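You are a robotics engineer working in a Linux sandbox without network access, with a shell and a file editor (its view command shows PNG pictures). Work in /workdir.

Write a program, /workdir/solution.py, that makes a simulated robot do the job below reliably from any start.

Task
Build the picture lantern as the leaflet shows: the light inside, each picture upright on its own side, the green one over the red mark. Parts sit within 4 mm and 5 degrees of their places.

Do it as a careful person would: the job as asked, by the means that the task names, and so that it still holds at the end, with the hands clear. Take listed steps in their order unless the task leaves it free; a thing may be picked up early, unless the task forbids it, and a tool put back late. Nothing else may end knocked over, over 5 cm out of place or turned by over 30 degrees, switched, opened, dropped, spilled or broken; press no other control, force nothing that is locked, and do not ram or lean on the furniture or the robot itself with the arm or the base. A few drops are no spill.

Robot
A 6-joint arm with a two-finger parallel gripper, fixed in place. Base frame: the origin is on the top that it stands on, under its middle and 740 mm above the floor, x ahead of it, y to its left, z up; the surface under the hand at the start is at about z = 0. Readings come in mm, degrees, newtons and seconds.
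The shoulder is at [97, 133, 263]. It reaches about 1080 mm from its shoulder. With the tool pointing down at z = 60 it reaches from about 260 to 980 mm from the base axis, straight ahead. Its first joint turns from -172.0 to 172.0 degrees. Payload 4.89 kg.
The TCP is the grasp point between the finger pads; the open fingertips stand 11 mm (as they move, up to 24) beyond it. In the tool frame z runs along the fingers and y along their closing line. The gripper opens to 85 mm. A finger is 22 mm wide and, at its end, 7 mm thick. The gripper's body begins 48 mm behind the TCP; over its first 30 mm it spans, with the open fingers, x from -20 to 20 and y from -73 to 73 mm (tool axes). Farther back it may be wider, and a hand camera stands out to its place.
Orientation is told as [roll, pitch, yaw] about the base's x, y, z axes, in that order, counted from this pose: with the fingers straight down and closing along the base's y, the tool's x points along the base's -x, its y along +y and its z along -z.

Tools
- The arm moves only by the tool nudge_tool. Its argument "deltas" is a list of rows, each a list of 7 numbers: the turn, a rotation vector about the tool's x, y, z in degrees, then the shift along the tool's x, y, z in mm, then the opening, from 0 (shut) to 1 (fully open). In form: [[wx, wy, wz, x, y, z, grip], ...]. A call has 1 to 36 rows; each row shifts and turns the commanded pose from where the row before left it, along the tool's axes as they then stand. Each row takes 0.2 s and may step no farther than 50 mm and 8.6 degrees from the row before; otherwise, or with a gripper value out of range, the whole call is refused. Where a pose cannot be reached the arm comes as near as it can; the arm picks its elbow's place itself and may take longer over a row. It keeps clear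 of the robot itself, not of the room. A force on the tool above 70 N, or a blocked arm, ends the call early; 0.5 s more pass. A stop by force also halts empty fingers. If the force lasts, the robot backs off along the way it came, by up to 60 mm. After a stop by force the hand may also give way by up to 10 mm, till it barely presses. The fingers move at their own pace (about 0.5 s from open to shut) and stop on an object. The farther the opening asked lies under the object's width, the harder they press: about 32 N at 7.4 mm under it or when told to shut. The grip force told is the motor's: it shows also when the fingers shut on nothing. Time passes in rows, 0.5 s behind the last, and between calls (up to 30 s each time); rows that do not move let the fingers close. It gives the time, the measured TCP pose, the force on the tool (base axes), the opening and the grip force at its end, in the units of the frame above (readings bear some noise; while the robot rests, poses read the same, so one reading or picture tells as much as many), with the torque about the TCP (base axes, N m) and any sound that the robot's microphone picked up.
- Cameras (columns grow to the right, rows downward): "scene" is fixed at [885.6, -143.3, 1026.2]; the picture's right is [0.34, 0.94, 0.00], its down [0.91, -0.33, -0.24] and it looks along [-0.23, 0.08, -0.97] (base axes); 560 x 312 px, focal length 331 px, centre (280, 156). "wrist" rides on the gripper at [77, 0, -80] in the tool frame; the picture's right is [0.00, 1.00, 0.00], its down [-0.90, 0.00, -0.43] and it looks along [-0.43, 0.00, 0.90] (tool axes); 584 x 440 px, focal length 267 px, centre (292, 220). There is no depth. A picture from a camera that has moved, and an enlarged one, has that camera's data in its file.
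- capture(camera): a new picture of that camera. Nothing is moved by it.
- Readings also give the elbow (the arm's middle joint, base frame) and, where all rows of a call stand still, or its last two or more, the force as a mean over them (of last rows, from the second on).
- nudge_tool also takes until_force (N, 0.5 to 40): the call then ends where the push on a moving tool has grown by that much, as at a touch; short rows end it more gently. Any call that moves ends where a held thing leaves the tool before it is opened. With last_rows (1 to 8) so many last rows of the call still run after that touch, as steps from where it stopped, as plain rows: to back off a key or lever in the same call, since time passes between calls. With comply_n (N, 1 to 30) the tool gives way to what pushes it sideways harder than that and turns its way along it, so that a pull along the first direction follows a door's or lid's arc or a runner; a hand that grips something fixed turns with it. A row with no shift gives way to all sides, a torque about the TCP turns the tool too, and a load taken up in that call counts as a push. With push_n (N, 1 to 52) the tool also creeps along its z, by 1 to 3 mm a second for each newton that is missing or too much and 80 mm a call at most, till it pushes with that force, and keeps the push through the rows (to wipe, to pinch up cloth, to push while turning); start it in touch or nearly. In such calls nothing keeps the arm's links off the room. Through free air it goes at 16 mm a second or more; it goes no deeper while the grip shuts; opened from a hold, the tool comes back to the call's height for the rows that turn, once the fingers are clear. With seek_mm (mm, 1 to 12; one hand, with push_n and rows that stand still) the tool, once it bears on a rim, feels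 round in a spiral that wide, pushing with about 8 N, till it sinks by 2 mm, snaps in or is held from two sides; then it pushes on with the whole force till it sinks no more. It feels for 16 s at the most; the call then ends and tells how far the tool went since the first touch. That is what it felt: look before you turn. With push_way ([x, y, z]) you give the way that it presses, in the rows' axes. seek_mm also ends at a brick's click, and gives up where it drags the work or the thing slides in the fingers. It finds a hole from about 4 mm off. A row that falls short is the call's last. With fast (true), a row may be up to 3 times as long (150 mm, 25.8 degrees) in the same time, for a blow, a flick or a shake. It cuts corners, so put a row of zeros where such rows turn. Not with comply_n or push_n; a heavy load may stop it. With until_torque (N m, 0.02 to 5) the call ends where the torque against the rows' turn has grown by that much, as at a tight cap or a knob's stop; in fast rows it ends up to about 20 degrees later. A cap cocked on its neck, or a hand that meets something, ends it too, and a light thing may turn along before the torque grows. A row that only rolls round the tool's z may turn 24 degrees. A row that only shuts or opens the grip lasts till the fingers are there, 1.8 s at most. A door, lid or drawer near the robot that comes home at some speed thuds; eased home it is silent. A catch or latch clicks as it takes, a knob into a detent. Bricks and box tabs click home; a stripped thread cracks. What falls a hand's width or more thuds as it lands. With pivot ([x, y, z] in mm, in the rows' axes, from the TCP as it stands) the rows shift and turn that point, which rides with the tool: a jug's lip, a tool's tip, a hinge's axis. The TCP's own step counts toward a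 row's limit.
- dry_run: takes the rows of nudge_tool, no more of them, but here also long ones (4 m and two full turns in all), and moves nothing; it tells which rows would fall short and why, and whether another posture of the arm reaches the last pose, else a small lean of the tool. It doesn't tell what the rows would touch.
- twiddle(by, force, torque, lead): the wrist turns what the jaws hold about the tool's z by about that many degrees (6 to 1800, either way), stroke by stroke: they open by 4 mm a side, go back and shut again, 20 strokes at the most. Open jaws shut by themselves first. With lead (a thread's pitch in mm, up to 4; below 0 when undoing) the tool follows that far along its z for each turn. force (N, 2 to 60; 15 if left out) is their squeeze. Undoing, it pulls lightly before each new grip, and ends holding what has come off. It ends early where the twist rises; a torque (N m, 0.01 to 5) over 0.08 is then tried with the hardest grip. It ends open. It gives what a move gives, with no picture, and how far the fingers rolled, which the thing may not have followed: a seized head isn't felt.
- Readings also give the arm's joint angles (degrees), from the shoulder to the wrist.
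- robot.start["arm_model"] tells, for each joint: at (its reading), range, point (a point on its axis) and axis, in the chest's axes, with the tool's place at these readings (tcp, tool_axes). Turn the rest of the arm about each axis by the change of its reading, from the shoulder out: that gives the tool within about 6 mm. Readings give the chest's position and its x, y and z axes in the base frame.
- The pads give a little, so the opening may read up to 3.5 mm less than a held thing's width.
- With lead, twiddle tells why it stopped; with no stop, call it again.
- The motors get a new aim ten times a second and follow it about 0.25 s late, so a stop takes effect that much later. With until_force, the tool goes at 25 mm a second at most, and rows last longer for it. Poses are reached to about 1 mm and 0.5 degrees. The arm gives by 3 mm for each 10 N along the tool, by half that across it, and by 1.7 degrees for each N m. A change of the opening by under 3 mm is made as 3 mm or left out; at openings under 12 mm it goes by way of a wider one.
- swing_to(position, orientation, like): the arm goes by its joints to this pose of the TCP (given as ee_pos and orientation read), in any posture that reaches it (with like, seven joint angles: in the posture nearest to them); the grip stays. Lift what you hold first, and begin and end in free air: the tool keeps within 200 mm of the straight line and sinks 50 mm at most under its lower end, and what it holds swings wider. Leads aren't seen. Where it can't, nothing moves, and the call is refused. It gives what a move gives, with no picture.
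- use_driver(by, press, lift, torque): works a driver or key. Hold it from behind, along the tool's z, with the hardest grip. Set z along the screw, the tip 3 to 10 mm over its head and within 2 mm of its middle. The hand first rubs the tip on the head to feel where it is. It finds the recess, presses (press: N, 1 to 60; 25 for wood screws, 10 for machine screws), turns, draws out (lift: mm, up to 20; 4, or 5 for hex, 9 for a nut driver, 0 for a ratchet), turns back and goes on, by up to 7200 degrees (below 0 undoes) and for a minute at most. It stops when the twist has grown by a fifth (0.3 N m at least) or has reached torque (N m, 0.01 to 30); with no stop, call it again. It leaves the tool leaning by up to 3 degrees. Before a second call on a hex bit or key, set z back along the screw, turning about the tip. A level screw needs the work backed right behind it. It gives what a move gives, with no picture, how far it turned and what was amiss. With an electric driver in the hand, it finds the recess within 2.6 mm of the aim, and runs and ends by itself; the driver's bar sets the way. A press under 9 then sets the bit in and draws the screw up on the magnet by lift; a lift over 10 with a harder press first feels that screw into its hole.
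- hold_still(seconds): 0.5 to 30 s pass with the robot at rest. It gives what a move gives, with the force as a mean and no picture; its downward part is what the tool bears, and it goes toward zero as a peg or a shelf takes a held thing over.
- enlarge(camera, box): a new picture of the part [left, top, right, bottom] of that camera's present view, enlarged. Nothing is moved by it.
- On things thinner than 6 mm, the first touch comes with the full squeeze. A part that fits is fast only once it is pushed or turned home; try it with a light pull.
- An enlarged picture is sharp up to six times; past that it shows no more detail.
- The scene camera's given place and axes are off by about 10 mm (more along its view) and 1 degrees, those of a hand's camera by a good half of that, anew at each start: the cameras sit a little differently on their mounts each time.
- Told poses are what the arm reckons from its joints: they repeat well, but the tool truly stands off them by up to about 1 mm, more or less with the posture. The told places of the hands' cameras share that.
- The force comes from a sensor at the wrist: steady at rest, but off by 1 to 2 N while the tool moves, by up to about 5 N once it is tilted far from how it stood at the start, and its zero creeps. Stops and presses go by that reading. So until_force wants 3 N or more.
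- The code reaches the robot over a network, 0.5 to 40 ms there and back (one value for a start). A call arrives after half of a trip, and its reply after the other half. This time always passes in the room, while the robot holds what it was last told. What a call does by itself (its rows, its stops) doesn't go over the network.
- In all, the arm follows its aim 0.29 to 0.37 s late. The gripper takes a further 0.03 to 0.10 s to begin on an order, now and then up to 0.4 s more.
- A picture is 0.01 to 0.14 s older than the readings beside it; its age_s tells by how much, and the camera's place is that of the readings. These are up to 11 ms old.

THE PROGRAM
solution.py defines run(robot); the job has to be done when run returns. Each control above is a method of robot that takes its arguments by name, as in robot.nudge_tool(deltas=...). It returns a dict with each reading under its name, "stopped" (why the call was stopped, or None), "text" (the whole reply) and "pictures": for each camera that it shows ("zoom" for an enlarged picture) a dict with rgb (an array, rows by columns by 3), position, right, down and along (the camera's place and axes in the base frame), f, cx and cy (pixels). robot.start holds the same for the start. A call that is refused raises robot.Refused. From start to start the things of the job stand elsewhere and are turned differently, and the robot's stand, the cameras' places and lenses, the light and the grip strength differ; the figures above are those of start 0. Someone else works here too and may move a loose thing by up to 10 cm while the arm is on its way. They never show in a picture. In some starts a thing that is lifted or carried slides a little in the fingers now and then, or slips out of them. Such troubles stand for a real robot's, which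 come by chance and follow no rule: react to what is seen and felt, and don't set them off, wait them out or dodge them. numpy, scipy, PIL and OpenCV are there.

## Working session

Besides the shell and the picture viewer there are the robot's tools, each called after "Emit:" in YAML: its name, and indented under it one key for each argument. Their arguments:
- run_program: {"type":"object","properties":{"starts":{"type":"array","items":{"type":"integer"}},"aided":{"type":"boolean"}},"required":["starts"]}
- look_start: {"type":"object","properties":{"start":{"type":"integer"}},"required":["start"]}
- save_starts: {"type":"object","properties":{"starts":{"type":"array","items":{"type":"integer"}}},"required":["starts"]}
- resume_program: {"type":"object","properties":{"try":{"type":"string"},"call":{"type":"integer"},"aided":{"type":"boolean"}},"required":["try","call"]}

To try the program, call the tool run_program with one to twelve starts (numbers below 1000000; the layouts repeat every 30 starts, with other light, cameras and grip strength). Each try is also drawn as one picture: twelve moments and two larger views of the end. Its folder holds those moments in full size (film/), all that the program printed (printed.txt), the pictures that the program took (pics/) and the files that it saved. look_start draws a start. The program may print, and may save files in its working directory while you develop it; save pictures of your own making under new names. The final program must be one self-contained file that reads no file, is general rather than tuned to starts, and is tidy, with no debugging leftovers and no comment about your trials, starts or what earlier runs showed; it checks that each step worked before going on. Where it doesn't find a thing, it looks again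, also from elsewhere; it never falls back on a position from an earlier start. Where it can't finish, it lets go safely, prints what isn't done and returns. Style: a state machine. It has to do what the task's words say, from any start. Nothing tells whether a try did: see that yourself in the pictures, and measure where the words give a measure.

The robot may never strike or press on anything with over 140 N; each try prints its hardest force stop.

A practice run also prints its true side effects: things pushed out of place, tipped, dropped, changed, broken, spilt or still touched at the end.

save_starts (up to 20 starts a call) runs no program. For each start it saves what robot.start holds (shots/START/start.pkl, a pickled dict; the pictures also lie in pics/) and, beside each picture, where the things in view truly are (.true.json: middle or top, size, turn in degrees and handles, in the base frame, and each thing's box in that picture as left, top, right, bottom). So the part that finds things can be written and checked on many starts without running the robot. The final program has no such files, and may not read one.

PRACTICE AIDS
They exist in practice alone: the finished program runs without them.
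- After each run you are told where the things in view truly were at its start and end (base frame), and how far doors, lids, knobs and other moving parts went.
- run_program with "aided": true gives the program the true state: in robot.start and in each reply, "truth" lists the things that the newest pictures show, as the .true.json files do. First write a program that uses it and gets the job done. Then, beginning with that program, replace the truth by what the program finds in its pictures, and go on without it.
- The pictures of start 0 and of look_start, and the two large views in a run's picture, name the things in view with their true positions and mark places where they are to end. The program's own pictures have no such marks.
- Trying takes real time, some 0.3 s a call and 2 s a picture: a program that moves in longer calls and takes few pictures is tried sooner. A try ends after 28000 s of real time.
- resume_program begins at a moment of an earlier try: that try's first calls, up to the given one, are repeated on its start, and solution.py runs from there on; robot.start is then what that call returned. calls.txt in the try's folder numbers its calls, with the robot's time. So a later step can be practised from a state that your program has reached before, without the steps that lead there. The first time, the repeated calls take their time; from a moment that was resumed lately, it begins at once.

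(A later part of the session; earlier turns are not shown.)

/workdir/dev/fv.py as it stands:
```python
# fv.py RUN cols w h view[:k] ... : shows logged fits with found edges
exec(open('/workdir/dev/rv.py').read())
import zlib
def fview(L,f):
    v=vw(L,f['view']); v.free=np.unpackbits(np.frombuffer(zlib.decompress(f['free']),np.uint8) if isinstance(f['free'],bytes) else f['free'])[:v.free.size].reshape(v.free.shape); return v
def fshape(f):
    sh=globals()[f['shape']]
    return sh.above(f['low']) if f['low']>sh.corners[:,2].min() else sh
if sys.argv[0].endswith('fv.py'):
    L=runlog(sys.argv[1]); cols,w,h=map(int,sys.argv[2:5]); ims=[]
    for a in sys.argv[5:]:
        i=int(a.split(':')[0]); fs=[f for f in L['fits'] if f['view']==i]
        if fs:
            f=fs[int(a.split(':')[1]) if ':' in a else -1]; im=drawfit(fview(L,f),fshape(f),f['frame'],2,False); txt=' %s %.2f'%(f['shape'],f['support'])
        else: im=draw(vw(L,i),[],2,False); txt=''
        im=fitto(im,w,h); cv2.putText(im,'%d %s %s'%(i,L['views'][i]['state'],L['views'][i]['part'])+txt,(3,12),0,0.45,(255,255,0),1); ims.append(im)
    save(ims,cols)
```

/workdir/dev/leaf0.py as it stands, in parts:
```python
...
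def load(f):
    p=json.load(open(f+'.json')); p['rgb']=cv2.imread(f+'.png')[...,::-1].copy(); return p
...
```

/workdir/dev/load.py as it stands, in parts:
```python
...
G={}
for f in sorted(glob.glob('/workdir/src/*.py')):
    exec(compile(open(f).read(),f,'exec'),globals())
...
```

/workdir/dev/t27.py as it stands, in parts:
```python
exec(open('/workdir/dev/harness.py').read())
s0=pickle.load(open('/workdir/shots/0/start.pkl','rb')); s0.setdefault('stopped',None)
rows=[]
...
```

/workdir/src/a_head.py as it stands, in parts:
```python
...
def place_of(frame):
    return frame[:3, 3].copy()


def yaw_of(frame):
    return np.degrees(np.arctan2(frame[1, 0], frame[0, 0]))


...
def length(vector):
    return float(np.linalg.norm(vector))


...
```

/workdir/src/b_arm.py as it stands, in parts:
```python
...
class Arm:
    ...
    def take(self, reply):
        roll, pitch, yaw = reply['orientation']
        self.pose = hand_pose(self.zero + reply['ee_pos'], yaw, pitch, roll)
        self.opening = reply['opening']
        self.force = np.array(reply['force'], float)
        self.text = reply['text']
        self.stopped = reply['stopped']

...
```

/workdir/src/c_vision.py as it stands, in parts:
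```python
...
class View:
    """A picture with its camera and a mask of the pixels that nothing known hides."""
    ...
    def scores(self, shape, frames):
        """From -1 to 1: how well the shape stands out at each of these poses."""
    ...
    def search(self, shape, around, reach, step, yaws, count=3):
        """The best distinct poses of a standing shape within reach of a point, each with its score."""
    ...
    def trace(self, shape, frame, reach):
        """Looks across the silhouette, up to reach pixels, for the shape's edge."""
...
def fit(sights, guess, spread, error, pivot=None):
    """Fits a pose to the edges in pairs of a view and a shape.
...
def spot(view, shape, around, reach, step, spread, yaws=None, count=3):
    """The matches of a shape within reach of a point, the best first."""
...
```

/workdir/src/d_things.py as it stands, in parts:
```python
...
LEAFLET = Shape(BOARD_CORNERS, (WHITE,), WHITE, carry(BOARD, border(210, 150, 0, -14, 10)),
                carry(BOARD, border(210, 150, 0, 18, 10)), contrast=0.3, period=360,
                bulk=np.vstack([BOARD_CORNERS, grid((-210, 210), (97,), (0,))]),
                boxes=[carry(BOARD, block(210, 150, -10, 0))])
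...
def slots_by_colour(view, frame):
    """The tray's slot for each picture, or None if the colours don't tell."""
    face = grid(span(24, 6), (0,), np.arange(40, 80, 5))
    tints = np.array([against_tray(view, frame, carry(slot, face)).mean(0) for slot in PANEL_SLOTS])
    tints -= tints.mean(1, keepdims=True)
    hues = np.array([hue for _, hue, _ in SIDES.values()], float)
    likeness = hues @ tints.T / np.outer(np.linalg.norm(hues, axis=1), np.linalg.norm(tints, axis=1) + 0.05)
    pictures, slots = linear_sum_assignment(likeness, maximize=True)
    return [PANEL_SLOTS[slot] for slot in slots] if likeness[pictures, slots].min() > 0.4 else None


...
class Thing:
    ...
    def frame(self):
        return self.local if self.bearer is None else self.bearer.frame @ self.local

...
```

```bash
cd /workdir && cat > dev/t30.py <<'EOF'
import pickle,glob,json,numpy as np,sys
src=''.join(open(f).read() for f in sorted(glob.glob('src/*.py'))); exec(src)
np.set_printoptions(precision=1,suppress=True,linewidth=200)
from multiprocessing import Pool
def one(f):
    s=pickle.load(open(f,'rb')); n=f.split('/')[1]
    j=np.array(s['joint angles'])
    tr=[]
    for c in ('scene','wrist'):
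        t=json.load(open(f.replace('start.pkl','pics/000_%s.true.json'%c)))
        t=t if isinstance(t,list) else t.get('things',t)
        tr+=[x for x in t if x['name']=='leaflet']
    v=View(s['pictures']['scene'])
    ms=spot(v, LEAFLET, 500 * X, 600, 20, (30, 30, 20, 2, 2, 10))
    out='%s %s %s'%(n,'ODD '+str(j) if j[5]<45 or j[4]>200 else '', np.array(s['ee_pos']) if s['ee_pos'][2]>360 or abs(np.array(s['orientation'])).max()>1 else '')
    bad=not ms or (tr and length((place_of(ms[0].frame)-tr[0]['centre'])[:2])>45)
    if bad: out+=' LEAFLET %s truth %s'%([(place_of(m.frame),round(yaw_of(m.frame)),round(m.support,2)) for m in ms],tr[0]['centre'] if tr else None)
    return out if len(out.strip())>len(n) else None
fs=sorted(glob.glob('shots/*/start.pkl'),key=lambda s:int(s.split('/')[1]))
with Pool(2) as p:
    for o in p.map(one,fs):
        if o: print(o)
print(len(fs))
EOF
time python3 dev/t30.py
```

```text
86   LEAFLET [] truth None
89 ODD [  23.9   15.7    0.    73.7  269.3  -90.  -156. ] [377.5 287.5 435. ]
1017   LEAFLET [] truth [386.0, 182.0, 133.0]
1024   LEAFLET [] truth [454.0, 234.0, 133.0]
1034   LEAFLET [] truth [438.0, 238.0, 133.0]
1043   LEAFLET [] truth [319.0, 336.0, 133.0]
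1044   LEAFLET [] truth [327.0, 216.0, 133.0]
1083   LEAFLET [] truth [374.0, 169.0, 133.0]
1091   LEAFLET [] truth [445.0, 248.0, 133.0]
131
real	0m48.071s
user	1m4.493s
sys	0m28.163s
```

```bash
cd /workdir && python3 - <<'EOF'
import pickle,numpy as np,cv2
ims=[]
for n in (86,1017,1024,1034,1043,1044,1083,1091):
    s=pickle.load(open('shots/%d/start.pkl'%n,'rb')); im=s['pictures']['scene']['rgb'][...,::-1].copy()
    cv2.putText(im,str(n),(5,20),0,0.7,(0,255,255),2); ims.append(cv2.resize(im,(560,312)))
ims.append(np.zeros_like(ims[0]))
cv2.imwrite('dev/m.png',np.vstack([np.hstack(ims[i:i+3]) for i in (0,3,6)]))
EOF
```

```text
(no output)
```

View /workdir/dev/m.png

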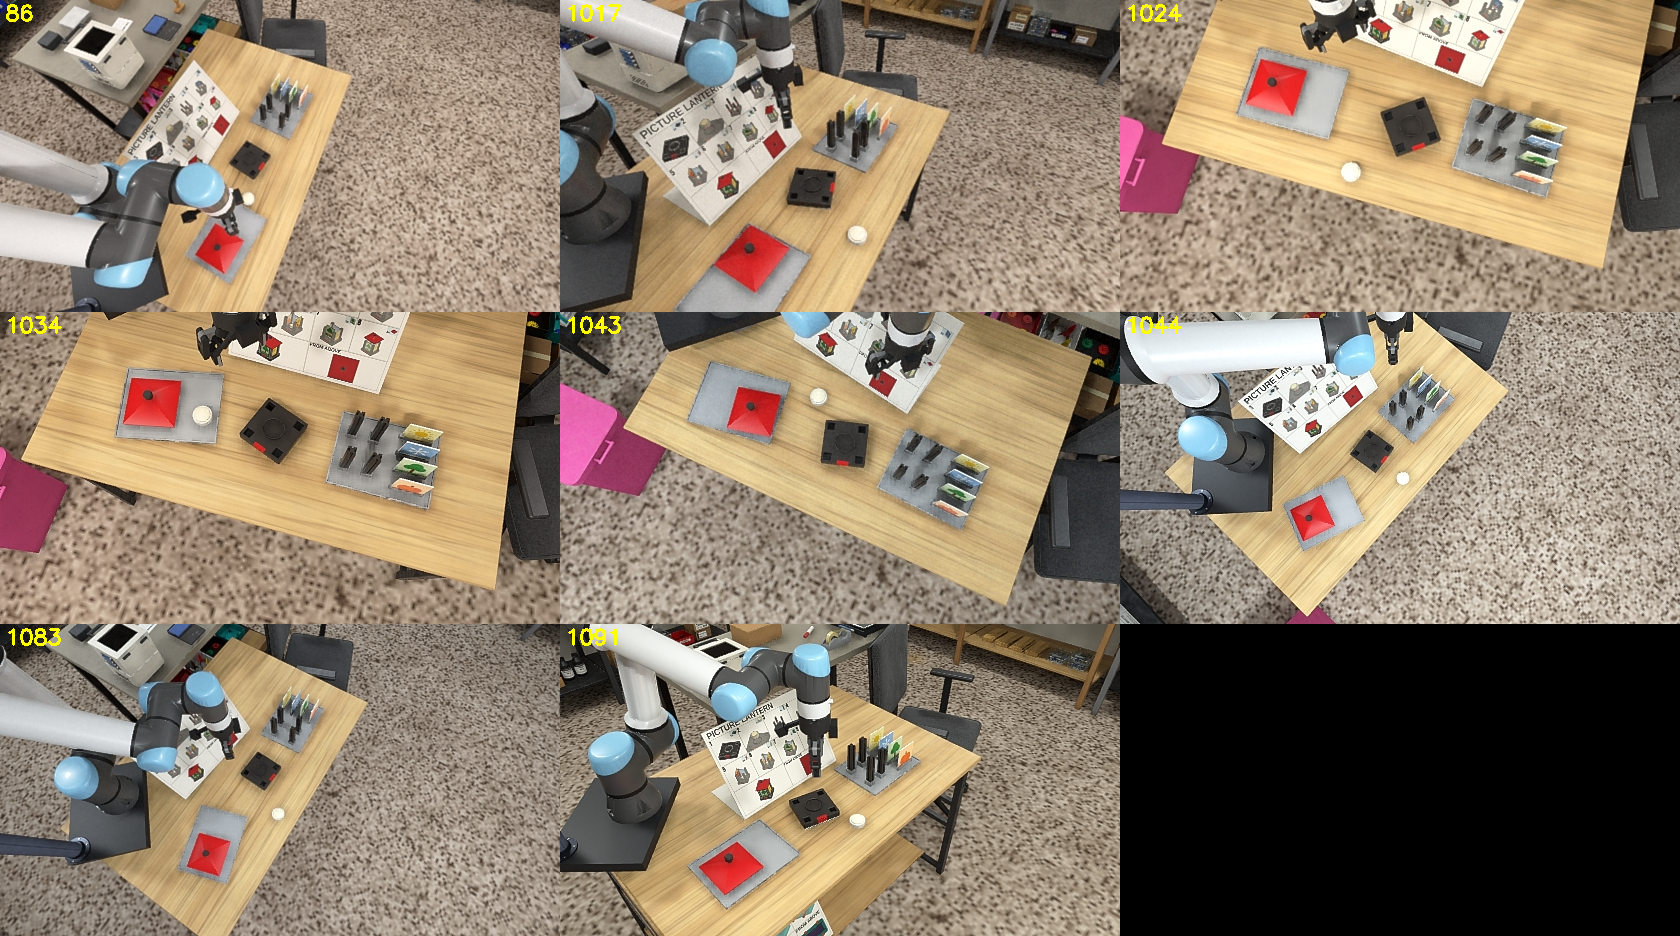

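```bash
cd /workdir && cat > dev/t31.py <<'EOF'
import pickle,glob,json,numpy as np,sys
src=''.join(open(f).read() for f in sorted(glob.glob('src/*.py'))); exec(src)
np.set_printoptions(precision=1,suppress=True,linewidth=200)
from multiprocessing import Pool
fs=sorted(glob.glob('shots/*/start.pkl'),key=lambda s:int(s.split('/')[1]))
TR={}
for f in fs:
    for c in ('scene','wrist'):
        t=json.load(open(f.replace('start.pkl','pics/000_%s.true.json'%c)))
        t=t if isinstance(t,list) else t.get('things',t)
        for x in t:
            if x['name']=='leaflet': TR.setdefault(int(f.split('/')[1])%30,[]).append(x['centre'])
def one(f):
    s=pickle.load(open(f,'rb')); n=int(f.split('/')[1]); v=View(s['pictures']['scene']); out=[]
    yaws=np.arange(0,360,np.degrees(30/210))
    for score,guess in v.search(LEAFLET,500*X,600,20,yaws,3):
        m=fit([(v,LEAFLET)],guess,(30,30,20,2,2,10),30); s2=v.scores(LEAFLET,m.frame[None])[0]
        ok=min(length((place_of(m.frame)-c)[:2]) for c in TR[n%30])<60 and abs(yaw_of(m.frame)-43)<20
        out.append((bool(ok),round(float(score),2),round(float(s2),2),round(m.support,2),round(m.seen,2)))
    return n,out
with Pool(2) as p: R=p.map(one,fs)
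for n,o in R:
    t=[x for x in o if x[0]]; f=[x for x in o if not x[0]]
    bt=max((x[2]+x[3] for x in t),default=0); bf=max((x[2]+x[3] for x in f),default=0)
    if bt<1.35 or bt-bf<0.3: print(n,o)
print(np.percentile([max(x[2]+x[3] for x in o if not x[0]) for n,o in R],[50,90,100]))
EOF
time python3 dev/t31.py
```

```text
0 [(True, 0.75, 0.75, np.float64(0.94), np.float64(0.82)), (False, 0.58, 0.6, np.float64(0.86), np.float64(0.64)), (False, 0.53, 0.35, np.float64(0.4), np.float64(0.71))]
1 [(True, 0.94, 0.9, np.float64(0.97), np.float64(1.0)), (False, 0.68, 0.77, np.float64(0.83), np.float64(0.77)), (False, 0.66, 0.63, np.float64(0.54), np.float64(1.0))]
8 [(False, 0.83, 0.89, np.float64(0.99), np.float64(1.0)), (False, 0.66, 0.68, np.float64(0.9), np.float64(0.47)), (False, 0.6, 0.53, np.float64(0.52), np.float64(0.69))]
1008 [(True, 0.59, 0.57, np.float64(0.71), np.float64(0.74)), (False, 0.55, 0.51, np.float64(0.46), np.float64(1.0)), (False, 0.54, 0.47, np.float64(0.5), np.float64(0.55))]
1017 [(False, 0.63, 0.58, np.float64(0.34), np.float64(1.0)), (True, 0.62, 0.64, np.float64(0.57), np.float64(1.0)), (False, 0.61, 0.57, np.float64(0.51), np.float64(1.0))]
1024 [(False, 0.55, 0.44, np.float64(0.44), np.float64(0.65)), (False, 0.54, 0.29, np.float64(0.38), np.float64(0.73)), (True, 0.51, 0.46, np.float64(0.68), np.float64(0.54))]
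1028 [(False, 0.87, 0.83, np.float64(1.0), np.float64(1.0)), (False, 0.65, 0.62, np.float64(0.53), np.float64(1.0)), (False, 0.58, 0.31, np.float64(0.48), np.float64(0.66))]
1034 [(False, 0.54, 0.39, np.float64(0.39), np.float64(0.5)), (False, 0.52, 0.34, np.float64(0.29), np.float64(0.77)), (False, 0.51, 0.31, np.float64(0.46), np.float64(0.59))]
1043 [(True, 0.63, 0.59, np.float64(0.69), np.float64(0.59)), (False, 0.58, 0.58, np.float64(0.4), np.float64(1.0)), (False, 0.56, 0.48, np.float64(0.38), np.float64(0.69))]
1044 [(False, 0.58, 0.51, np.float64(0.27), np.float64(0.78)), (False, 0.58, 0.67, np.float64(0.62), np.float64(1.0)), (False, 0.55, 0.06, np.float64(0.21), np.float64(1.0))]
1058 [(False, 0.8, 0.79, np.float64(0.87), np.float64(0.85)), (False, 0.57, 0.44, np.float64(0.3), np.float64(0.79)), (False, 0.57, 0.68, np.float64(0.61), np.float64(0.71))]
1061 [(True, 0.65, 0.51, np.float64(0.75), np.float64(0.91)), (False, 0.55, 0.61, np.float64(0.54), np.float64(0.63)), (False, 0.55, 0.47, np.float64(0.54), np.float64(0.66))]
1078 [(False, 0.7, 0.72, np.float64(0.57), np.float64(0.8)), (True, 0.69, 0.62, np.float64(0.89), np.float64(1.0)), (False, 0.67, 0.57, np.float64(0.54), np.float64(1.0))]
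1083 [(True, 0.71, 0.66, np.float64(0.69), np.float64(1.0)), (False, 0.53, 0.53, np.float64(0.53), np.float64(1.0)), (False, 0.53, 0.43, np.float64(0.39), np.float64(1.0))]
1088 [(False, 0.71, 0.81, np.float64(1.0), np.float64(0.62)), (False, 0.54, 0.35, np.float64(0.36), np.float64(0.63)), (False, 0.53, 0.51, np.float64(0.46), np.float64(0.86))]
1091 [(False, 0.66, 0.6, np.float64(0.42), np.float64(1.0)), (False, 0.55, 0.27, np.float64(0.49), np.float64(0.77)), (False, 0.55, 0.34, np.float64(0.41), np.float64(0.54))]
1093 [(True, 0.77, 0.8, np.float64(0.87), np.float64(1.0)), (False, 0.56, 0.53, np.float64(0.47), np.float64(1.0)), (False, 0.55, 0.66, np.float64(0.73), np.float64(0.71))]
[1.1 1.3 1.9]
real	0m51.903s
user	1m9.156s
sys	0m30.132s
```

```bash
cd /workdir && sed -n '/^SEARCH light call 39/,/^RECOVER light call 1[0-9][0-9]/p' runs/020_start87/trace.txt | grep -v merits | cut -c1-200 | head -110; cat dev/fv2.py; cat dev/t16.py
```

```text
SEARCH light call 39
  #41 16 rows  [506.4  42.3 512.4] [  0.   -3.8 -49.5] F [ 0.4 -0.1 -0.2] op 85.2 t 78  
    fit v13 BASE seen 1.00 sup 0.90 mer 0.73 d [-0.1  0.4  0.   0.   0.  -0.1] at [588.7  16.5   0. ] yaw 66.4 tilt 0.0
    fit v13 TRAY seen 0.56 sup 0.97 mer 0.89 d [-0.4 -0.2  0.   0.   0.   0.1] at [788.  196.5   0. ] yaw 43.5 tilt 0.0
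    fit v13 LIGHT seen 1.00 sup 1.00 mer 0.95 d [-0.7 -1.6 -0.2  0.   0.   0. ] at [ 635.6 -106.6    1.8] yaw 0.0 tilt 0.0
    fit v13 LIGHT seen 0.94 sup 0.34 mer 0.28 d [-3.6 -2.9 -0.   0.   0.   0. ] at [729.9 249.7   2. ] yaw 0.0 tilt 0.0
    fit v13 LIGHT seen 0.69 sup 0.63 mer 0.44 d [ 0.  -3.9  0.   0.   0.   0. ] at [757.5  68.7   2. ] yaw 0.0 tilt 0.0
    fit v13 LIGHT seen 1.00 sup 0.44 mer 0.33 d [-2.  -5.   0.1  0.   0.   0. ] at [ 503.5 -184.4    2.1] yaw 0.0 tilt 0.0
    fit v13 LIGHT seen 0.86 sup 0.41 mer 0.33 d [ 4.8 -0.2  0.1  0.   0.   0. ] at [654.3 177.4   2.1] yaw 0.0 tilt 0.0
    fit v13 LIGHT seen 0.78 sup 0.40 mer 0.28 d [-1.9  2.9  0.   0.   0.   0. ] at [809.6 315.6   2. ] yaw 0.0 tilt 0.0
    fit v13 LIGHT seen 1.00 sup 0.28 mer 0.17 d [ 2.2 -5.2 -0.1  0.   0.   0. ] at [681.7 205.5   1.9] yaw 0.0 tilt 0.0
    fit v13 LIGHT seen 1.00 sup 0.52 mer 0.31 d [3.8 1.4 0.1 0.  0.  0. ] at [ 356.3 -586.     2.1] yaw 0.0 tilt 0.0
    fit v13 LIGHT seen 0.61 sup 0.64 mer 0.48 d [ 1. -5. -0.  0.  0.  0.] at [815.5 166.6   2. ] yaw 0.0 tilt 0.0
    fit v13 LIGHT seen 0.68 sup 0.14 mer 0.11 d [-1.3  1.3 -0.   0.   0.   0. ] at [  66.2 -281.6    2. ] yaw 0.0 tilt 0.0
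  #44 14 rows  [ 640.8 -102.   197.7] [  -0.2    0.  -133.5] F [0.5 0.1 0.6] op 85.2 t 82  
  #47 17 rows  [ 627.7 -104.2  197.6] [ -0.1  -0.1 -23.7] F [0.2 0.4 0.3] op 85.2 t 86  
  #50 17 rows  [ 634.3 -115.2  198. ] [ 0.1 -0.1 86. ] F [0.7 0.9 0.4] op 85.2 t 90  
    fit v14 LIGHT seen 1.00 sup 0.70 mer 1.53 d [ 1.4  1.7 -6.7  5.1  4.1  0.2] at [ 643.  -109.4   -6.4] yaw 132.6 tilt 1.5
    fit v14 LIGHT seen 1.00 sup 0.73 mer 1.57 d [2.3 0.5 0.  1.2 1.3 0.3] at [ 643.  -110.2   -6.7] yaw 133.8 tilt 3.9
    fit v14 LIGHT seen 1.00 sup 0.69 mer 1.58 d [ 0.5  2.7 -1.7  1.3  0.5 -0.1] at [ 643.  -109.7   -6.5] yaw 135.2 tilt 2.1
    fit v14 LIGHT seen 1.00 sup 0.69 mer 1.58 d [ 0.5  2.7 -1.7  1.3  0.5 -0.1] at [ 643.  -109.7   -6.5] yaw 135.2 tilt 2.1
  found [ 642.8 -109.3    5.5] axis [-0.02, 0.03, 1.0] spots 27 truth [[646.0, -111.0, -6.0]]
APPROACH light call 51
  #53 18 rows  [ 643.2 -107.5  175.2] [ -1.1  -1.8 -29.9] F [ 0.4 -0.3  0.8] op 72.4 t 98  
    fit v17 LIGHT seen 1.00 sup 1.00 mer 0.76 d [ 7.6  1.4  1.7  0.   0.  -0. ] at [ 650.6 -108.3   -4.7] yaw -14.8 tilt 2.1
  #55 10 rows 8 [ 649.5 -107.6   84.8] [ -1.1  -1.8 -29.9] F [-0.5  0.   1.2] op 72.4 t 103  
    fit v18 LIGHT seen 1.00 sup 0.93 mer 0.63 d [ 2.1  0.8 -1.2  0.   0.  -0. ] at [ 652.7 -107.5   -5.9] yaw -14.8 tilt 2.1
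GRASP light call 56
  #57 2 rows  [ 651.9 -106.8   85. ] [ -1.1  -1.8 -29.9] F [ 0.2 -0.3  0. ] op 72.4 t 104  
  #58 10 rows 6 [ 650.7 -107.3   36. ] [ -1.1  -1.8 -29.9] F [ 0.  -0.6  1.1] op 72.4 t 106  
  #59 3 rows 6 [ 652.1 -107.5   23.6] [ -1.1  -1.8 -29.9] F [-0.6  0.2  1. ] op 72.4 t 108  
  #60 1 rows  [ 652.2 -107.3   24. ] [ -1.1  -1.7 -29.9] F [ 0.5 -0.5  0.7] op 51.2 t 110  
  #61 5 rows  [ 652.  -107.3   48.6] [ -1.1  -1.7 -29.9] F [-0.2  0.   0.1] op 51.2 t 111  
CARRY light call 61
  #63 12 rows  [635.3   8.6 180.9] [-0.1 -0.1 -8.4] F [0.3 0.5 0. ] op 51.2 t 114  
    fit v19 BASE seen 1.00 sup 0.92 mer 0.84 d [-0.1 -0.3  0.   0.   0.   0. ] at [589.4  16.2   0. ] yaw 66.5 tilt 0.0
    fit v20 LIGHT seen 1.00 sup 0.16 mer 0.06 d [-0.7 -0.1  1.1  0.1  0.   0. ] at [635.7   9.6 133.9] yaw 6.7 tilt 0.3
  in hand [ 0.5  0.  29.9] tilt 0.2
SEAT light call 65
  #66 5 rows  [588.9  15.6 180.8] [-0.1  0.2 -8.5] F [ 0.5 -0.2  0.5] op 51.2 t 116  
  #67 11 rows 6 [589.9  15.6  78.2] [-0.1  0.2 -8.5] F [ 0.7 -0.2  1. ] op 51.2 t 121  
  #68 3 rows 6 [589.6  15.3  69.6] [-0.1  0.2 -8.5] F [0.4 0.9 0.6] op 51.2 t 122  
  #69 6 rows 6 [588.7  15.6  59. ] [-0.1  0.2 -8.5] F [0.7 0.8 1.5] op 51.2 t 124  
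  #70 3 rows 9 [589.1  15.3  54.3] [-0.1  0.2 -8.5] F [ 0.5 -0.6  2. ] op 51.2 t 125 stopped in row 3: the force on the tool changed by as much as was asked; the commanded pose now lies on the row's l
  #71 1 rows  [589.1  15.3  54.3] [-0.1  0.2 -8.5] F [ 0.8 -0.6  1.2] op 72.8 t 126  
  #72 5 rows  [589.   15.2  88.4] [-0.1  0.2 -8.5] F [ 0.8 -0.4 -0.8] op 72.8 t 128  
  #73 5 rows  [589.2  15.2 174.4] [-0.1  0.2 -8.5] F [ 0.6 -0.9  0. ] op 72.8 t 130  
CHECK light call 73
  #74 2 rows  [589.2  15.2 174.3] [-0.1  0.2 -8.5] F [ 0.5 -0.9 -0.1] op 72.8 t 131  
    fit v21 LIGHT seen 1.00 sup 0.18 mer 0.11 d [-1.9 -0.4 -0.3 -0.1 -0.3 -0. ] at [589.   14.4  25.7] yaw 66.5 tilt 0.3
  #76 4 rows  [589.2  15.2 174.1] [  0.    0.1 -23.5] F [0.5 0.4 1.1] op 72.8 t 132  
    fit v22 LIGHT seen 1.00 sup 0.23 mer 0.13 d [-1.5 -0.2  0.7 -0.1 -0.3 -0. ] at [589.   14.8  26.7] yaw 66.5 tilt 0.3
SEARCH light call 77
  #79 15 rows  [504.6  42.9 512.2] [ -0.1  -3.9 -49.4] F [ 0.3 -0.1  0.4] op 85.2 t 136  
    fit v23 BASE seen 1.00 sup 0.90 mer 0.68 d [ 0.1  0.9  0.   0.   0.  -0.1] at [588.6  16.7   0. ] yaw 66.4 tilt 0.0
    fit v23 TRAY seen 0.58 sup 0.94 mer 0.88 d [-0.4  0.3  0.   0.   0.   0.1] at [787.7 196.9   0. ] yaw 43.5 tilt 0.0
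    fit v23 LIGHT seen 0.94 sup 0.24 mer 0.21 d [-3.6 -2.6 -0.   0.   0.   0. ] at [729.9 250.    2. ] yaw 0.0 tilt 0.0
    fit v23 LIGHT seen 0.64 sup 0.52 mer 0.38 d [ 3.1 -2.4 -0.   0.   0.   0. ] at [814.6 166.2   2. ] yaw 0.0 tilt 0.0
    fit v23 LIGHT seen 1.00 sup 0.39 mer 0.31 d [-2.7 -5.3  0.1  0.   0.   0. ] at [ 502.9 -184.7    2.1] yaw 0.0 tilt 0.0
    fit v23 LIGHT seen 0.69 sup 0.58 mer 0.43 d [-2.  -4.2  0.   0.   0.   0. ] at [759.1  67.3   2. ] yaw 0.0 tilt 0.0
    fit v23 LIGHT seen 1.00 sup 0.33 mer 0.22 d [-0.7 -1.3 -0.1  0.   0.   0. ] at [681.8 206.3   1.9] yaw 0.0 tilt 0.0
    fit v23 LIGHT seen 0.89 sup 0.46 mer 0.33 d [4.6 3.6 0.  0.  0.  0. ] at [654.1 178.3   2. ] yaw 0.0 tilt 0.0
    fit v23 LIGHT seen 0.63 sup 0.39 mer 0.31 d [-2.2 -6.3  0.1  0.   0.   0. ] at [  64.1 -292.5    2.1] yaw 0.0 tilt 0.0
    fit v23 LIGHT seen 1.00 sup 0.52 mer 0.31 d [0.3 0.9 0.  0.  0.  0. ] at [ 355.8 -589.4    2. ] yaw 0.0 tilt 0.0
    fit v23 LIGHT seen 1.00 sup 0.16 mer 0.11 d [-3.2 -1.4  0.   0.   0.   0. ] at [  76.3 -138.8    2. ] yaw 0.0 tilt 0.0
    fit v23 LIGHT seen 0.61 sup 0.53 mer 0.45 d [ 5.7 -1.9  0.   0.   0.   0. ] at [799.2 316.8   2. ] yaw 0.0 tilt 0.0
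  #82 12 rows  [627.8  76.  408.1] [   0.1    0.3 -122.7] F [ 0.2 -0.4  0.9] op 85.2 t 139  
  #85 17 rows  [518.3  31.7 408.6] [  0.3  -0.1 -13.2] F [ 0.9 -0.3  1.1] op 85.2 t 143  
  #88 17 rows  [598.1 -56.7 408.1] [ 0.2 -0.3 96.9] F [-0.2  0.4  0.4] op 85.2 t 147  
    fit v24 LIGHT seen 1.00 sup 0.76 mer 1.59 d [ 4.4  0.5  0.3  1.  -3.8  0. ] at [589.3  12.7  36.5] yaw -88.7 tilt 5.4
    fit v24 LIGHT seen 1.00 sup 0.78 mer 1.62 d [-0.4  0.4 -1.5 -0.3 -1.4  0. ] at [589.3  12.2  36.5] yaw -87.7 tilt 4.4
    fit v24 LIGHT seen 1.00 sup 0.78 mer 1.62 d [-0.4  0.4 -1.5 -0.3 -1.4  0. ] at [589.3  12.2  36.5] yaw -87.7 tilt 4.4
    fit v24 LIGHT seen 1.00 sup 0.78 mer 1.62 d [-0.4  0.4 -1.5 -0.3 -1.4  0. ] at [589.3  12.2  36.5] yaw -87.7 tilt 4.4
  #91 8 rows  [590.5   3.8 217.4] [-0.1 -0.2 96.9] F [ 0.3 -0.4  1.1] op 85.2 t 153  
  #94 17 rows  [581.6  12.9 217.3] [  0.   -0.2 -13.4] F [ 0.8 -0.7 -0.6] op 85.2 t 157  
  #97 17 rows  [594.   18.1 217.4] [   0.1   -0.2 -123.3] F [-0.1 -0.1  0.5] op 85.2 t 161  
    fit v27 LIGHT seen 1.00 sup 0.81 mer 1.61 d [ 0.2 -0.3 -1.8 -2.2  0.2  2.5] at [588.4  12.1  34.7] yaw -85.2 tilt 6.6
    fit v27 LIGHT seen 1.00 sup 0.81 mer 1.62 d [ 2.4  0.5  0.4 -1.3 -0.4  1.8] at [588.4  12.1  34.7] yaw -82.6 tilt 6.6
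    fit v27 LIGHT seen 1.00 sup 0.81 mer 1.62 d [ 2.4  0.5  0.4 -1.3 -0.4  1.8] at [588.4  12.1  34.7] yaw -82.6 tilt 6.6
    fit v27 LIGHT seen 1.00 sup 0.81 mer 1.62 d [ 2.4  0.5  0.4 -1.3 -0.4  1.8] at [588.4  12.1  34.7] yaw -82.6 tilt 6.6
  found [589.7  11.9  46.6] axis [0.11, -0.01, 0.99] spots 41 truth [[589.0, 11.0, 39.0]]
APPROACH light call 98
  #100 18 rows  [591.5  11.6 175.5] [-0.2  6.6 -7.4] F [ 0.6 -0.3  0.9] op 72.4 t 170  
    fit v30 LIGHT seen 1.00 sup 0.93 mer 0.72 d [-1.3  0.5  3.5 -0.  -0.  -0. ] at [587.1  12.6  38.2] yaw 127.3 tilt 6.6
  #102 5 rows 8 [589.6  11.5 128. ] [-0.2  6.6 -7.4] F [0.9 0.  0.9] op 72.4 t 172  
    fit v31 LIGHT seen 1.00 sup 0.93 mer 0.70 d [-0.2 -0.1 -0.8 -0.  -0.  -0. ] at [586.9  12.4  37.4] yaw 127.3 tilt 6.6
GRASP light call 103
  #104 2 rows  [589.6  11.6 128.1] [-0.2  6.5 -7.4] F [0.8 0.3 0.8] op 72.4 t 173  
  #105 10 rows 6 [590.5  11.3  79.2] [-0.2  6.6 -7.4] F [0.5 0.3 1.3] op 72.4 t 176  
  #106 4 rows 6 [589.6  11.3  67.1] [-0.2  6.6 -7.4] F [0.7 0.3 1.4] op 72.4 t 178  
  #107 1 rows  [589.6  11.3  67.2] [-0.2  6.6 -7.4] F [0.8 0.6 1.8] op 50.1 t 179  
  #108 5 rows  [589.3  11.1  91.6] [-0.2  6.6 -7.4] F [ 0.3 -0.5 -0.5] op 50.1 t 181  
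CARRY light call 108
  #110 9 rows  [636.2   8.8 183.1] [ 0.  -0.1 -8.6] F [-0.1  0.   0.3] op 50.1 t 183  
    fit v32 BASE seen 1.00 sup 0.92 mer 0.84 d [ 0.3 -0.1  0.   0.   0.  -0.1] at [589.6  16.4   0. ] yaw 66.5 tilt 0.0
    fit v33 LIGHT seen 0.78 sup 0.89 mer 0.77 d [-1.8 -0.2  2.1  0.2 -0.1 -0. ] at [638.8   9.1 151. ] yaw 126.3 tilt 0.4
  in hand [-2.  -0.3 32.1] tilt 0.3
SEAT light call 112
  #113 5 rows  [587.2  15.9 183.1] [ 0.  -0.1 -8.6] F [ 0.5 -0.2  0.8] op 50.1 t 185  
  #114 11 rows 6 [587.5  16.5  81. ] [ 0.  -0.1 -8.6] F [ 1.1 -0.1  1.2] op 50.1 t 190  
  #115 3 rows 6 [586.   16.5  70.7] [ 0.  -0.1 -8.6] F [0.3 0.5 0.8] op 50.1 t 191  
  #116 5 rows 6 [587.3  16.5  67.2] [ 0.  -0.1 -8.6] F [ 0.6 -0.5  1.3] op 50.1 t 193 stopped in row 5: the force on the tool changed by as much as was asked; the commanded pose now lies on the row's 
  !! Trouble('it stopped 9 mm over its seat')
RECOVER light call 116
# fv2.py cols w h run:view[:k] ... : logged fits with all their sights
exec(open('/workdir/dev/fv.py').read())
def sights_of(L,f):
    out=[]
    for vid,free,sh in f['sights']:
        v=vw(L,vid); v.free=np.unpackbits(np.frombuffer(zlib.decompress(free),np.uint8))[:v.free.size].reshape(v.free.shape)
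        out.append((v,Shape(**{k:x for k,x in sh.items() if k in Shape.__dataclass_fields__})))
    return out
def drawall(ss,fr,sc=2):
    im=draw(ss[0][0],[],sc)
    scale=max(v.scale_at(fr@pose(sh.corners.mean(0))) for v,sh in ss); slack=max(1.5,0.6*scale)
    for v,sh in ss:
        if v.rgb is not ss[0][0].rgb and not np.array_equal(v.rgb,ss[0][0].rgb): continue
        pts,_=v.outline(sh,fr); px=v.project(carry(fr,pts))
        for p in px[v.pick(v.free,px)>0]: cv2.circle(im,tuple(int(x) for x in (p+.5)*sc),2,(0,0,255),-1)
        e=v.trace(sh,fr,1.6*slack)
        for p,m in zip(v.project(carry(fr,e.points)),e.misses(fr)): cv2.circle(im,tuple(int(x) for x in (p+.5)*sc),2,(0,255,0) if abs(m)<slack else (0,255,255),-1)
    return im
_C={}
def RL(r):
    if r not in _C: _C[r]=runlog(r)
    return _C[r]
if sys.argv[0].endswith('fv2.py'):
    cols,w,h=map(int,sys.argv[1:4]); ims=[]
    for a in sys.argv[4:]:
        a=a.split(':'); L=RL(a[0]); i=int(a[1]); fs=[f for f in L['fits'] if f['view']==i]
        if fs and not (len(a)>2 and a[2]=='n'):
            f=fs[int(a[2]) if len(a)>2 else 0]; im=drawall(sights_of(L,f),f['frame']); txt=' %s %.2f'%(f['shape'],f['support'])
        else: im=draw(vw(L,i),[],2,False); txt=''
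        im=fitto(im,w,h); cv2.putText(im,'%s %d %s %s'%(a[0][9:],i,L['views'][i]['state'],L['views'][i]['part'])+txt,(3,12),0,0.45,(255,255,0),1); ims.append(im)
    save(ims,cols)
exec(open('/workdir/dev/fv2.py').read().replace("sys.argv[0].endswith('fv2.py')","False"))
# t16.py cols w h run:call:k ... : k-th view after the SEARCH at that call
cols,w,h=map(int,sys.argv[1:4]); ims=[]
for a in sys.argv[4:]:
    r,part,k=a.split(':'); L=RL(r); i=next(i for i,v in enumerate(L['views']) if v['state']=='SEARCH' and v['part'].startswith(part))+int(k)
    fs=[f for f in L['fits'] if i in [s[0] for s in f['sights']]]
    if fs: f=fs[0]; im=drawall([s for s in sights_of(L,f) if np.array_equal(s[0].rgb,vw(L,i).rgb)],f['frame']); txt=' %.2f'%f['support']
    else: im=draw(vw(L,i),[],2,False); txt=''
    im=fitto(im,w,h); cv2.putText(im,'%s %d %s'%(r[9:],i,part)+txt,(3,12),0,0.45,(255,255,0),1); ims.append(im)
save(ims,cols)
```

```bash
cd /workdir && python3 dev/fv2.py 3 520 390 020_start87:14:n 020_start87:16:n 020_start87:18 020_start87:20 020_start87:21 020_start87:27:n 020_start87:31 020_start87:33 020_start87:35
```

```text
(no output)
```

View /workdir/dev/m.png

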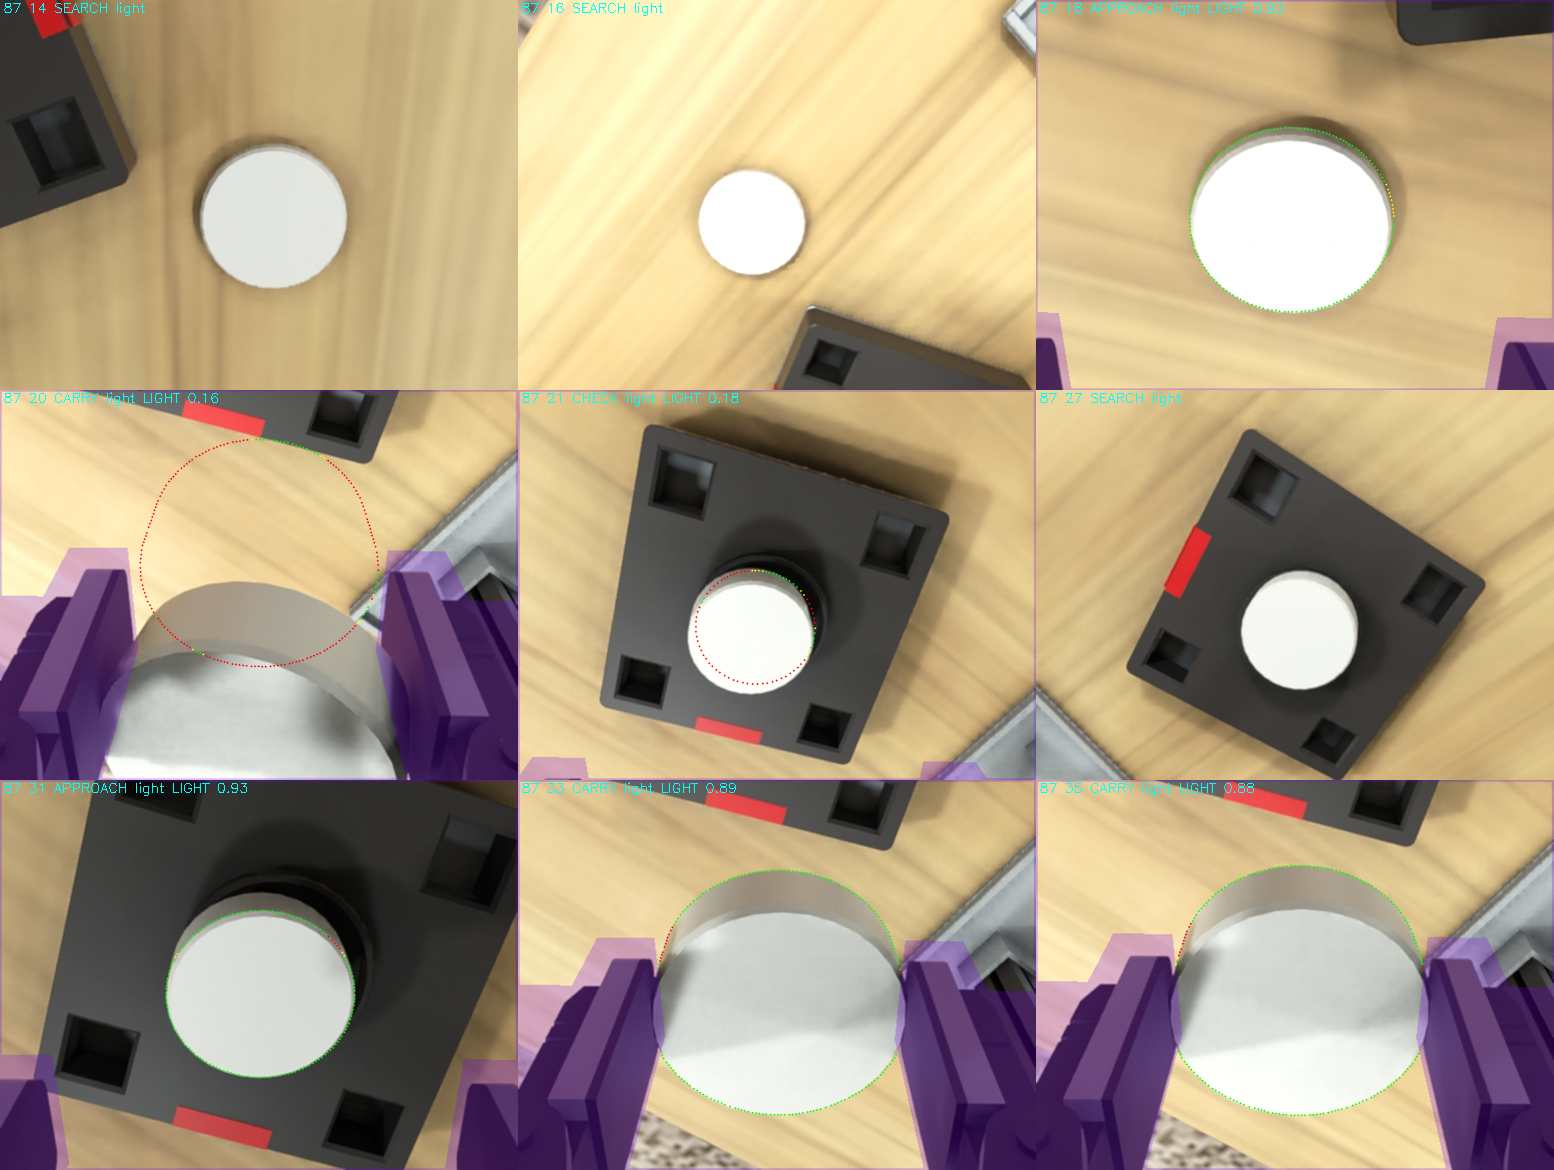

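```bash
cd /workdir && python3 - <<'EOF'
import glob,re,collections
n=collections.Counter()
for d in sorted(glob.glob('runs/*_start*')):
    try: L=open(d+'/trace.txt').read().split('\n')
    except: continue
    st=part='';prev=''
    for l in L:
        m=re.match(r'([A-Z_]+) (.*) call (\d+)',l)
        if m:
            st,part=m.group(1),m.group(2)
            if st=='CARRY': n[part.split()[-1] if 'picture' in part else part.split()[0]]+=1
        if 'left the tool' in l and l.startswith('  #'):
            print(d[5:],st,part,re.sub(r' +',' ',l)[:150].replace('the held thing left the tool; the commanded pose is now the measured one',''),'| prev',re.sub(r' +',' ',prev)[:42])
        if l.startswith('  #'): prev=l
print(n)
EOF
grep -l "left the tool" runs/0[01]*/printed.txt | wc -l; ls -d runs/* | wc -l; grep -h "left the tool" runs/00*/printed.txt runs/01[0-2]*/printed.txt | cut -c1-150
```

```text
013_start37 CARRY yellow picture  #184 21 rows [828.2 385.3 230.1] [ 0.2 -0.1 31.8] F [0.2 0.3 0. ] op 0.0 t 283 stopped in row 8: the held thing left the tool; the commanded pose is  | prev  #182 5 rows [853.5 416.4 110.3] [-0.2 0.2
014_start34 CARRY orange picture  #169 21 rows [913.1 224.6 231.7] [ 1.8 -9.9 36.2] F [ 0.3 0.2 -0.6] op 0.0 t 269 stopped in row 9: the held thing left the tool; the commanded pose i | prev  #167 5 rows [951.9 256.2 110.4] [ 1.8 -10
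014_start34 CARRY orange picture  #184 21 rows [813.3 137.5 230.3] [ 0.7 -10.1 17.3] F [0. 0. 0.4] op 0.0 t 284 stopped in row 14: the held thing left the tool; the commanded pose is  | prev  #182 5 rows [951.1 256.7 109.8] [ 1.2 -10
015_start42 CARRY green picture  #218 19 rows [736.2 185.8 231.5] [-0.2 -0.5 54.8] F [-0.5 0.7 0.5] op 0.0 t 348 stopped in row 11: the held thing left the tool; the commanded pose i | prev  #216 5 rows [826.1 268.3 109.9] [-0.1 -0.
015_start44 CARRY blue picture  #147 35 rows [755.4 209.4 230.9] [ -0.3 -0.2 -20.1] F [ 0.5 -0.2 0.7] op 0.0 t 233 stopped in row 16: the held thing left the tool; the commanded pos | prev  #145 5 rows [843.7 287.1 110. ] [-0.3 0. 
015_start46 CARRY post 1  #61 31 rows [749.1 104.3 218.1] [-0.2 0.1 46. ] F [-0.2 -0.3 -0.5] op 0.0 t 102 stopped in row 5: the held thing left the tool; the commanded pose is | prev  #59 5 rows [749.1 104.2 134.7] [-0.1 0.1 
015_start46 CARRY yellow picture  #199 22 rows [701.7 186.7 231.2] [-0.1 -0.2 93.4] F [0.3 0.2 0. ] op 0.0 t 326 stopped in row 14: the held thing left the tool; the commanded pose is | prev  #197 5 rows [781.7 299.1 109.9] [-0.2 -0.
015_start47 CARRY post 1  #60 31 rows [674.9 104. 256.1] [ 0. -0.1 15.2] F [-0.7 0.5 -0.2] op 0.0 t 101 stopped in row 12: the held thing left the tool; the commanded pose is  | prev  #58 5 rows [711. 126.1 134.6] [-0.2 0.1 4
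018_start60 CARRY post 1  #102 33 rows [661.6 40.8 255.9] [ 0. 0. -31.] F [-0.5 0.3 0.3] op 0.0 t 171 stopped in row 17: the held thing left the tool; the commanded pose is no | prev  #100 5 rows [742.7 91.1 134.4] [ 0.2 0. 4
018_start60 CARRY orange picture  #239 22 rows [749.4 61.2 230.6] [1.8 0. 2.9] F [-0.2 -0.6 -0.2] op 0.0 t 392 stopped in row 13: the held thing left the tool; the commanded pose is n | prev  #237 5 rows [880.9 185.6 109.8] [ 3.2 0.3
018_start69 CARRY orange picture  #199 21 rows [810.7 125.9 230.5] [-1.6 0.1 20.8] F [ 0.4 -0.5 0.5] op 0.0 t 322 stopped in row 11: the held thing left the tool; the commanded pose i | prev  #197 5 rows [885.4 205.9 110.2] [-1.9 0.2
020_start84 CARRY post 1  #71 32 rows [580.1 53.2 256.4] [ 0.2 0. -28.8] F [0.2 0.1 0.1] op 0.0 t 130 stopped in row 17: the held thing left the tool; the commanded pose is no | prev  #69 5 rows [671.2 92.1 134.8] [ 0.3 -0.1 
020_start84 GRASP roof  #400 5 rows [ 279.3 -247. 91.8] [ 0.1 -0.2 -66.5] F [ 0.1 -0.1 -0.4] op 0.0 t 747 stopped in row 5: the held thing left the tool; the commanded pose  | prev  #399 1 rows [ 279.2 -246.9 66.5] [ 0.1 -0
020_start88 CARRY post 3  #139 16 rows [802.1 154.1 242. ] [-0.3 0.3 43.5] F [ 0. 0.1 -1. ] op 0.0 t 269 stopped in row 6: the held thing left the tool; the commanded pose is  | prev  #137 5 rows [802.5 154.2 134.6] [-0.3 0.3
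020_start88 CARRY orange picture  #320 17 rows [626.5 143.5 216.1] [ 0. 44.7 12.9] F [-0.5 -1.1 0.6] op 0.0 t 610 stopped in row 7: the held thing left the tool; the commanded pose is | prev  #318 5 rows [627.1 143.3 42.1] [ 0. 44.7 
Counter({'picture': 289, 'post': 237, 'light': 76, 'roof': 41})
9
84
go [737. -21. 110.] -> [738.3, -91.1, 60.4] [-2.2, -6.3, 130.5] F [0.3, 0.0, 0.3] T [-0.01, 0.04, -0.03] op 0.0 22.1 stopped in row 2: the held thing 
```

```bash
cd /workdir && sed -n '/^SEARCH post 3 call 105/,/^SEARCH post 3 call 1[4-9][0-9]/p' runs/020_start90/trace.txt | grep -v merits | cut -c1-200 | head -60; python3 dev/t16.py 3 520 390 020_start90:post:1 020_start90:post:4 020_start90:post:5 020_start90:post:6 020_start90:post:7 020_start90:post:8
```

```text
SEARCH post 3 call 105
  #107 15 rows  [513.5  42.  513.7] [ -0.1  -4.1 -49.3] F [0.2 0.4 0. ] op 85.1 t 184  
    fit v25 BASE seen 0.84 sup 0.85 mer 0.72 d [-0.3  1.3  0.   0.   0.   0.2] at [598.8 -43.3   0. ] yaw 39.3 tilt 0.0
    fit v25 TRAY seen 0.74 sup 0.88 mer 0.82 d [ 0.   1.   0.   0.   0.  -0.1] at [777.1 190.8   0. ] yaw 45.2 tilt 0.0
  #110 11 rows  [753.8 163.7 409. ] [   0.     0.1 -113. ] F [ 0.2 -0.4  0.6] op 85.1 t 187  
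  #113 17 rows  [653.8 101.2 408.8] [ 0.   0.  -3.3] F [ 0.1  1.2 -0.1] op 85.1 t 191  
  #116 17 rows  [746.9  27.8 409.3] [  0.1   0.  106.7] F [-0.4  0.5 -0.1] op 85.1 t 195  
    fit v26 POST seen 1.00 sup 0.87 mer 1.28 d [0.2 0.6 0.3 0.  0.  5.3] at [774.4 126.8  20.2] yaw 139.9 tilt 0.4
    fit v26 POST seen 1.00 sup 0.87 mer 1.28 d [0.2 0.6 0.3 0.  0.  5.3] at [774.4 126.8  20.2] yaw 139.9 tilt 0.4
    fit v26 POST seen 1.00 sup 0.87 mer 1.28 d [0.2 0.6 0.3 0.  0.  5.3] at [774.4 126.8  20.2] yaw 139.9 tilt 0.4
    fit v26 POST seen 1.00 sup 0.87 mer 1.28 d [ 0.9  2.4 -1.3  0.4  1.  -9.1] at [774.4 126.9  20.4] yaw 140.1 tilt 0.3
  #119 9 rows  [776.5 121.5 204.1] [ -0.3  -0.1 109.4] F [-0.5 -0.3  1. ] op 85.1 t 213  
  #122 17 rows  [765.9 128.2 204. ] [-0.2  0.  -0.5] F [0.5 0.3 0.1] op 85.1 t 218  
  #125 17 rows  [777.2 135.8 204. ] [  -0.1   -0.2 -110.4] F [ 0.4 -0.6  0.5] op 85.1 t 222  
    fit v29 POST seen 0.57 sup 0.83 mer 1.09 d [-0.8 -0.6  0.   0.1  0.3  6.2] at [775.2 126.   37.8] yaw 147.4 tilt 0.5
    fit v29 POST seen 0.56 sup 0.83 mer 1.10 d [-0.3  0.4  0.  -0.4  1.2 -6.5] at [775.2 126.1  39.4] yaw 147.4 tilt 0.4
    fit v29 POST seen 0.56 sup 0.83 mer 1.10 d [-0.3  0.4  0.  -0.4  1.2 -6.5] at [775.2 126.1  39.4] yaw 147.4 tilt 0.4
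    fit v29 POST seen 0.56 sup 0.83 mer 1.10 d [-0.3  0.4  0.  -0.4  1.2 -6.5] at [775.2 126.1  39.4] yaw 147.4 tilt 0.4
  found [775.5 126.4  99.4] axis [0.01, 0.0, 1.0] spots 39 truth [[775.0, 127.0, 82.0]]
APPROACH post 3 call 126
  #128 15 rows  [775.3 128.5 200.8] [ -0.3  -0.1 -32.5] F [ 0.2 -0.4  1.4] op 40.7 t 238  
    fit v32 POST seen 1.00 sup 0.33 mer 0.31 d [ 1.2  0.4  0.2 -0.   0.1 -0.5] at [776.3 126.5  39.5] yaw 146.9 tilt 0.5
SEARCH post 3 call 129
  #131 18 rows  [514.   41.9 512.3] [  0.3  -4.  -49.1] F [-0.1  0.4  1.5] op 85.1 t 242  
    fit v33 BASE seen 0.84 sup 0.85 mer 0.71 d [-0.3  1.5  0.   0.   0.   0.2] at [598.6 -43.1   0. ] yaw 39.3 tilt 0.0
    fit v33 TRAY seen 0.70 sup 0.90 mer 0.85 d [-0.3  1.2  0.   0.   0.  -0. ] at [776.8 190.6   0. ] yaw 45.2 tilt 0.0
  #133 14 rows  [606.2  20.  174.5] [ 0.   0.1 39.2] F [-0.2 -0.1  0.9] op 85.1 t 246  
    fit v34 POST seen 1.00 sup 0.14 mer 0.11 d [-1.   0.3 -0.   0.2 -0.1 -0. ] at [605.3  18.8   6. ] yaw 39.1 tilt 0.2
  #135 14 rows  [606.3  20.1 174.2] [  0.1   0.  129.4] F [-0.2  1.3  1.2] op 85.1 t 249  
    fit v35 POST seen 1.00 sup 0.14 mer 0.09 d [ 0.9  1.6 -0.  -0.4  0.3  0. ] at [606.1  21.    6. ] yaw 39.2 tilt 0.4
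  #138 8 rows  [599.8 -71.9 265.1] [ 0.   0.  91.2] F [0.9 0.9 0.2] op 85.1 t 252  
  #141 17 rows  [572.9 -33.8 265.3] [ -0.4   0.  -19.1] F [ 0.5 -0.1  0.7] op 85.1 t 256  
  #144 17 rows  [617.8 -20.6 265.2] [   0.1    0.  -129.1] F [ 0.1 -0.3  0.1] op 85.1 t 260  
    fit v36 POST seen 0.52 sup 0.26 mer 0.41 d [-0.  -7.3  0.1 -1.4  1.7 16.3] at [519.  -23.2   8.8] yaw 129.0 tilt 92.6
    fit v36 POST seen 0.52 sup 0.26 mer 0.44 d [-2.5 -1.2  0.   0.8  1.2 -4.7] at [517.  -23.8   6.3] yaw 129.1 tilt 91.3
    fit v36 POST seen 0.53 sup 0.27 mer 0.44 d [-1.4 -2.8 -0.   1.1  0.9 13.1] at [517.2 -23.6   3.4] yaw 130.0 tilt 88.9
    fit v36 POST seen 0.51 sup 0.27 mer 0.45 d [-2.6 -0.2  0.1 -0.1  2.5 10.6] at [517.1 -24.4   7.6] yaw 129.0 tilt 92.8
  #147 5 rows  [567.2  22.1 198.6] [   0.     0.  -123.8] F [-0.3  0.7  0.8] op 85.1 t 280  
  #150 17 rows  [555.1  17.3 198. ] [  0.   -0.2 -13.9] F [ 0.6  0.4 -0.4] op 85.1 t 284  
  #153 17 rows  [563.9   7.5 198.9] [ 0.1  0.  96.2] F [0.2 0.9 0.4] op 85.1 t 289  
    fit v39 POST seen 0.52 sup 0.08 mer 0.34 d [-0.9 -1.6 -0.6  0.8  0.3  3.7] at [519.4 -26.2   9.2] yaw 129.8 tilt 91.1
    fit v39 POST seen 0.52 sup 0.08 mer 0.34 d [-0.9 -1.6 -0.6  0.8  0.3  3.7] at [519.4 -26.2   9.2] yaw 129.8 tilt 91.1
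    fit v39 POST seen 0.52 sup 0.08 mer 0.34 d [-0.9 -1.6 -0.6  0.8  0.3  3.7] at [519.4 -26.2   9.2] yaw 129.8 tilt 91.1
    fit v39 POST seen 0.52 sup 0.08 mer 0.34 d [-0.9 -1.6 -0.6  0.8  0.3  3.7] at [519.4 -26.2   9.2] yaw 129.8 tilt 91.1
  !! Trouble('it was not found')
RECOVER post 3 call 154
CHOOSE post 3 call 154
SEARCH post 3 call 154
```

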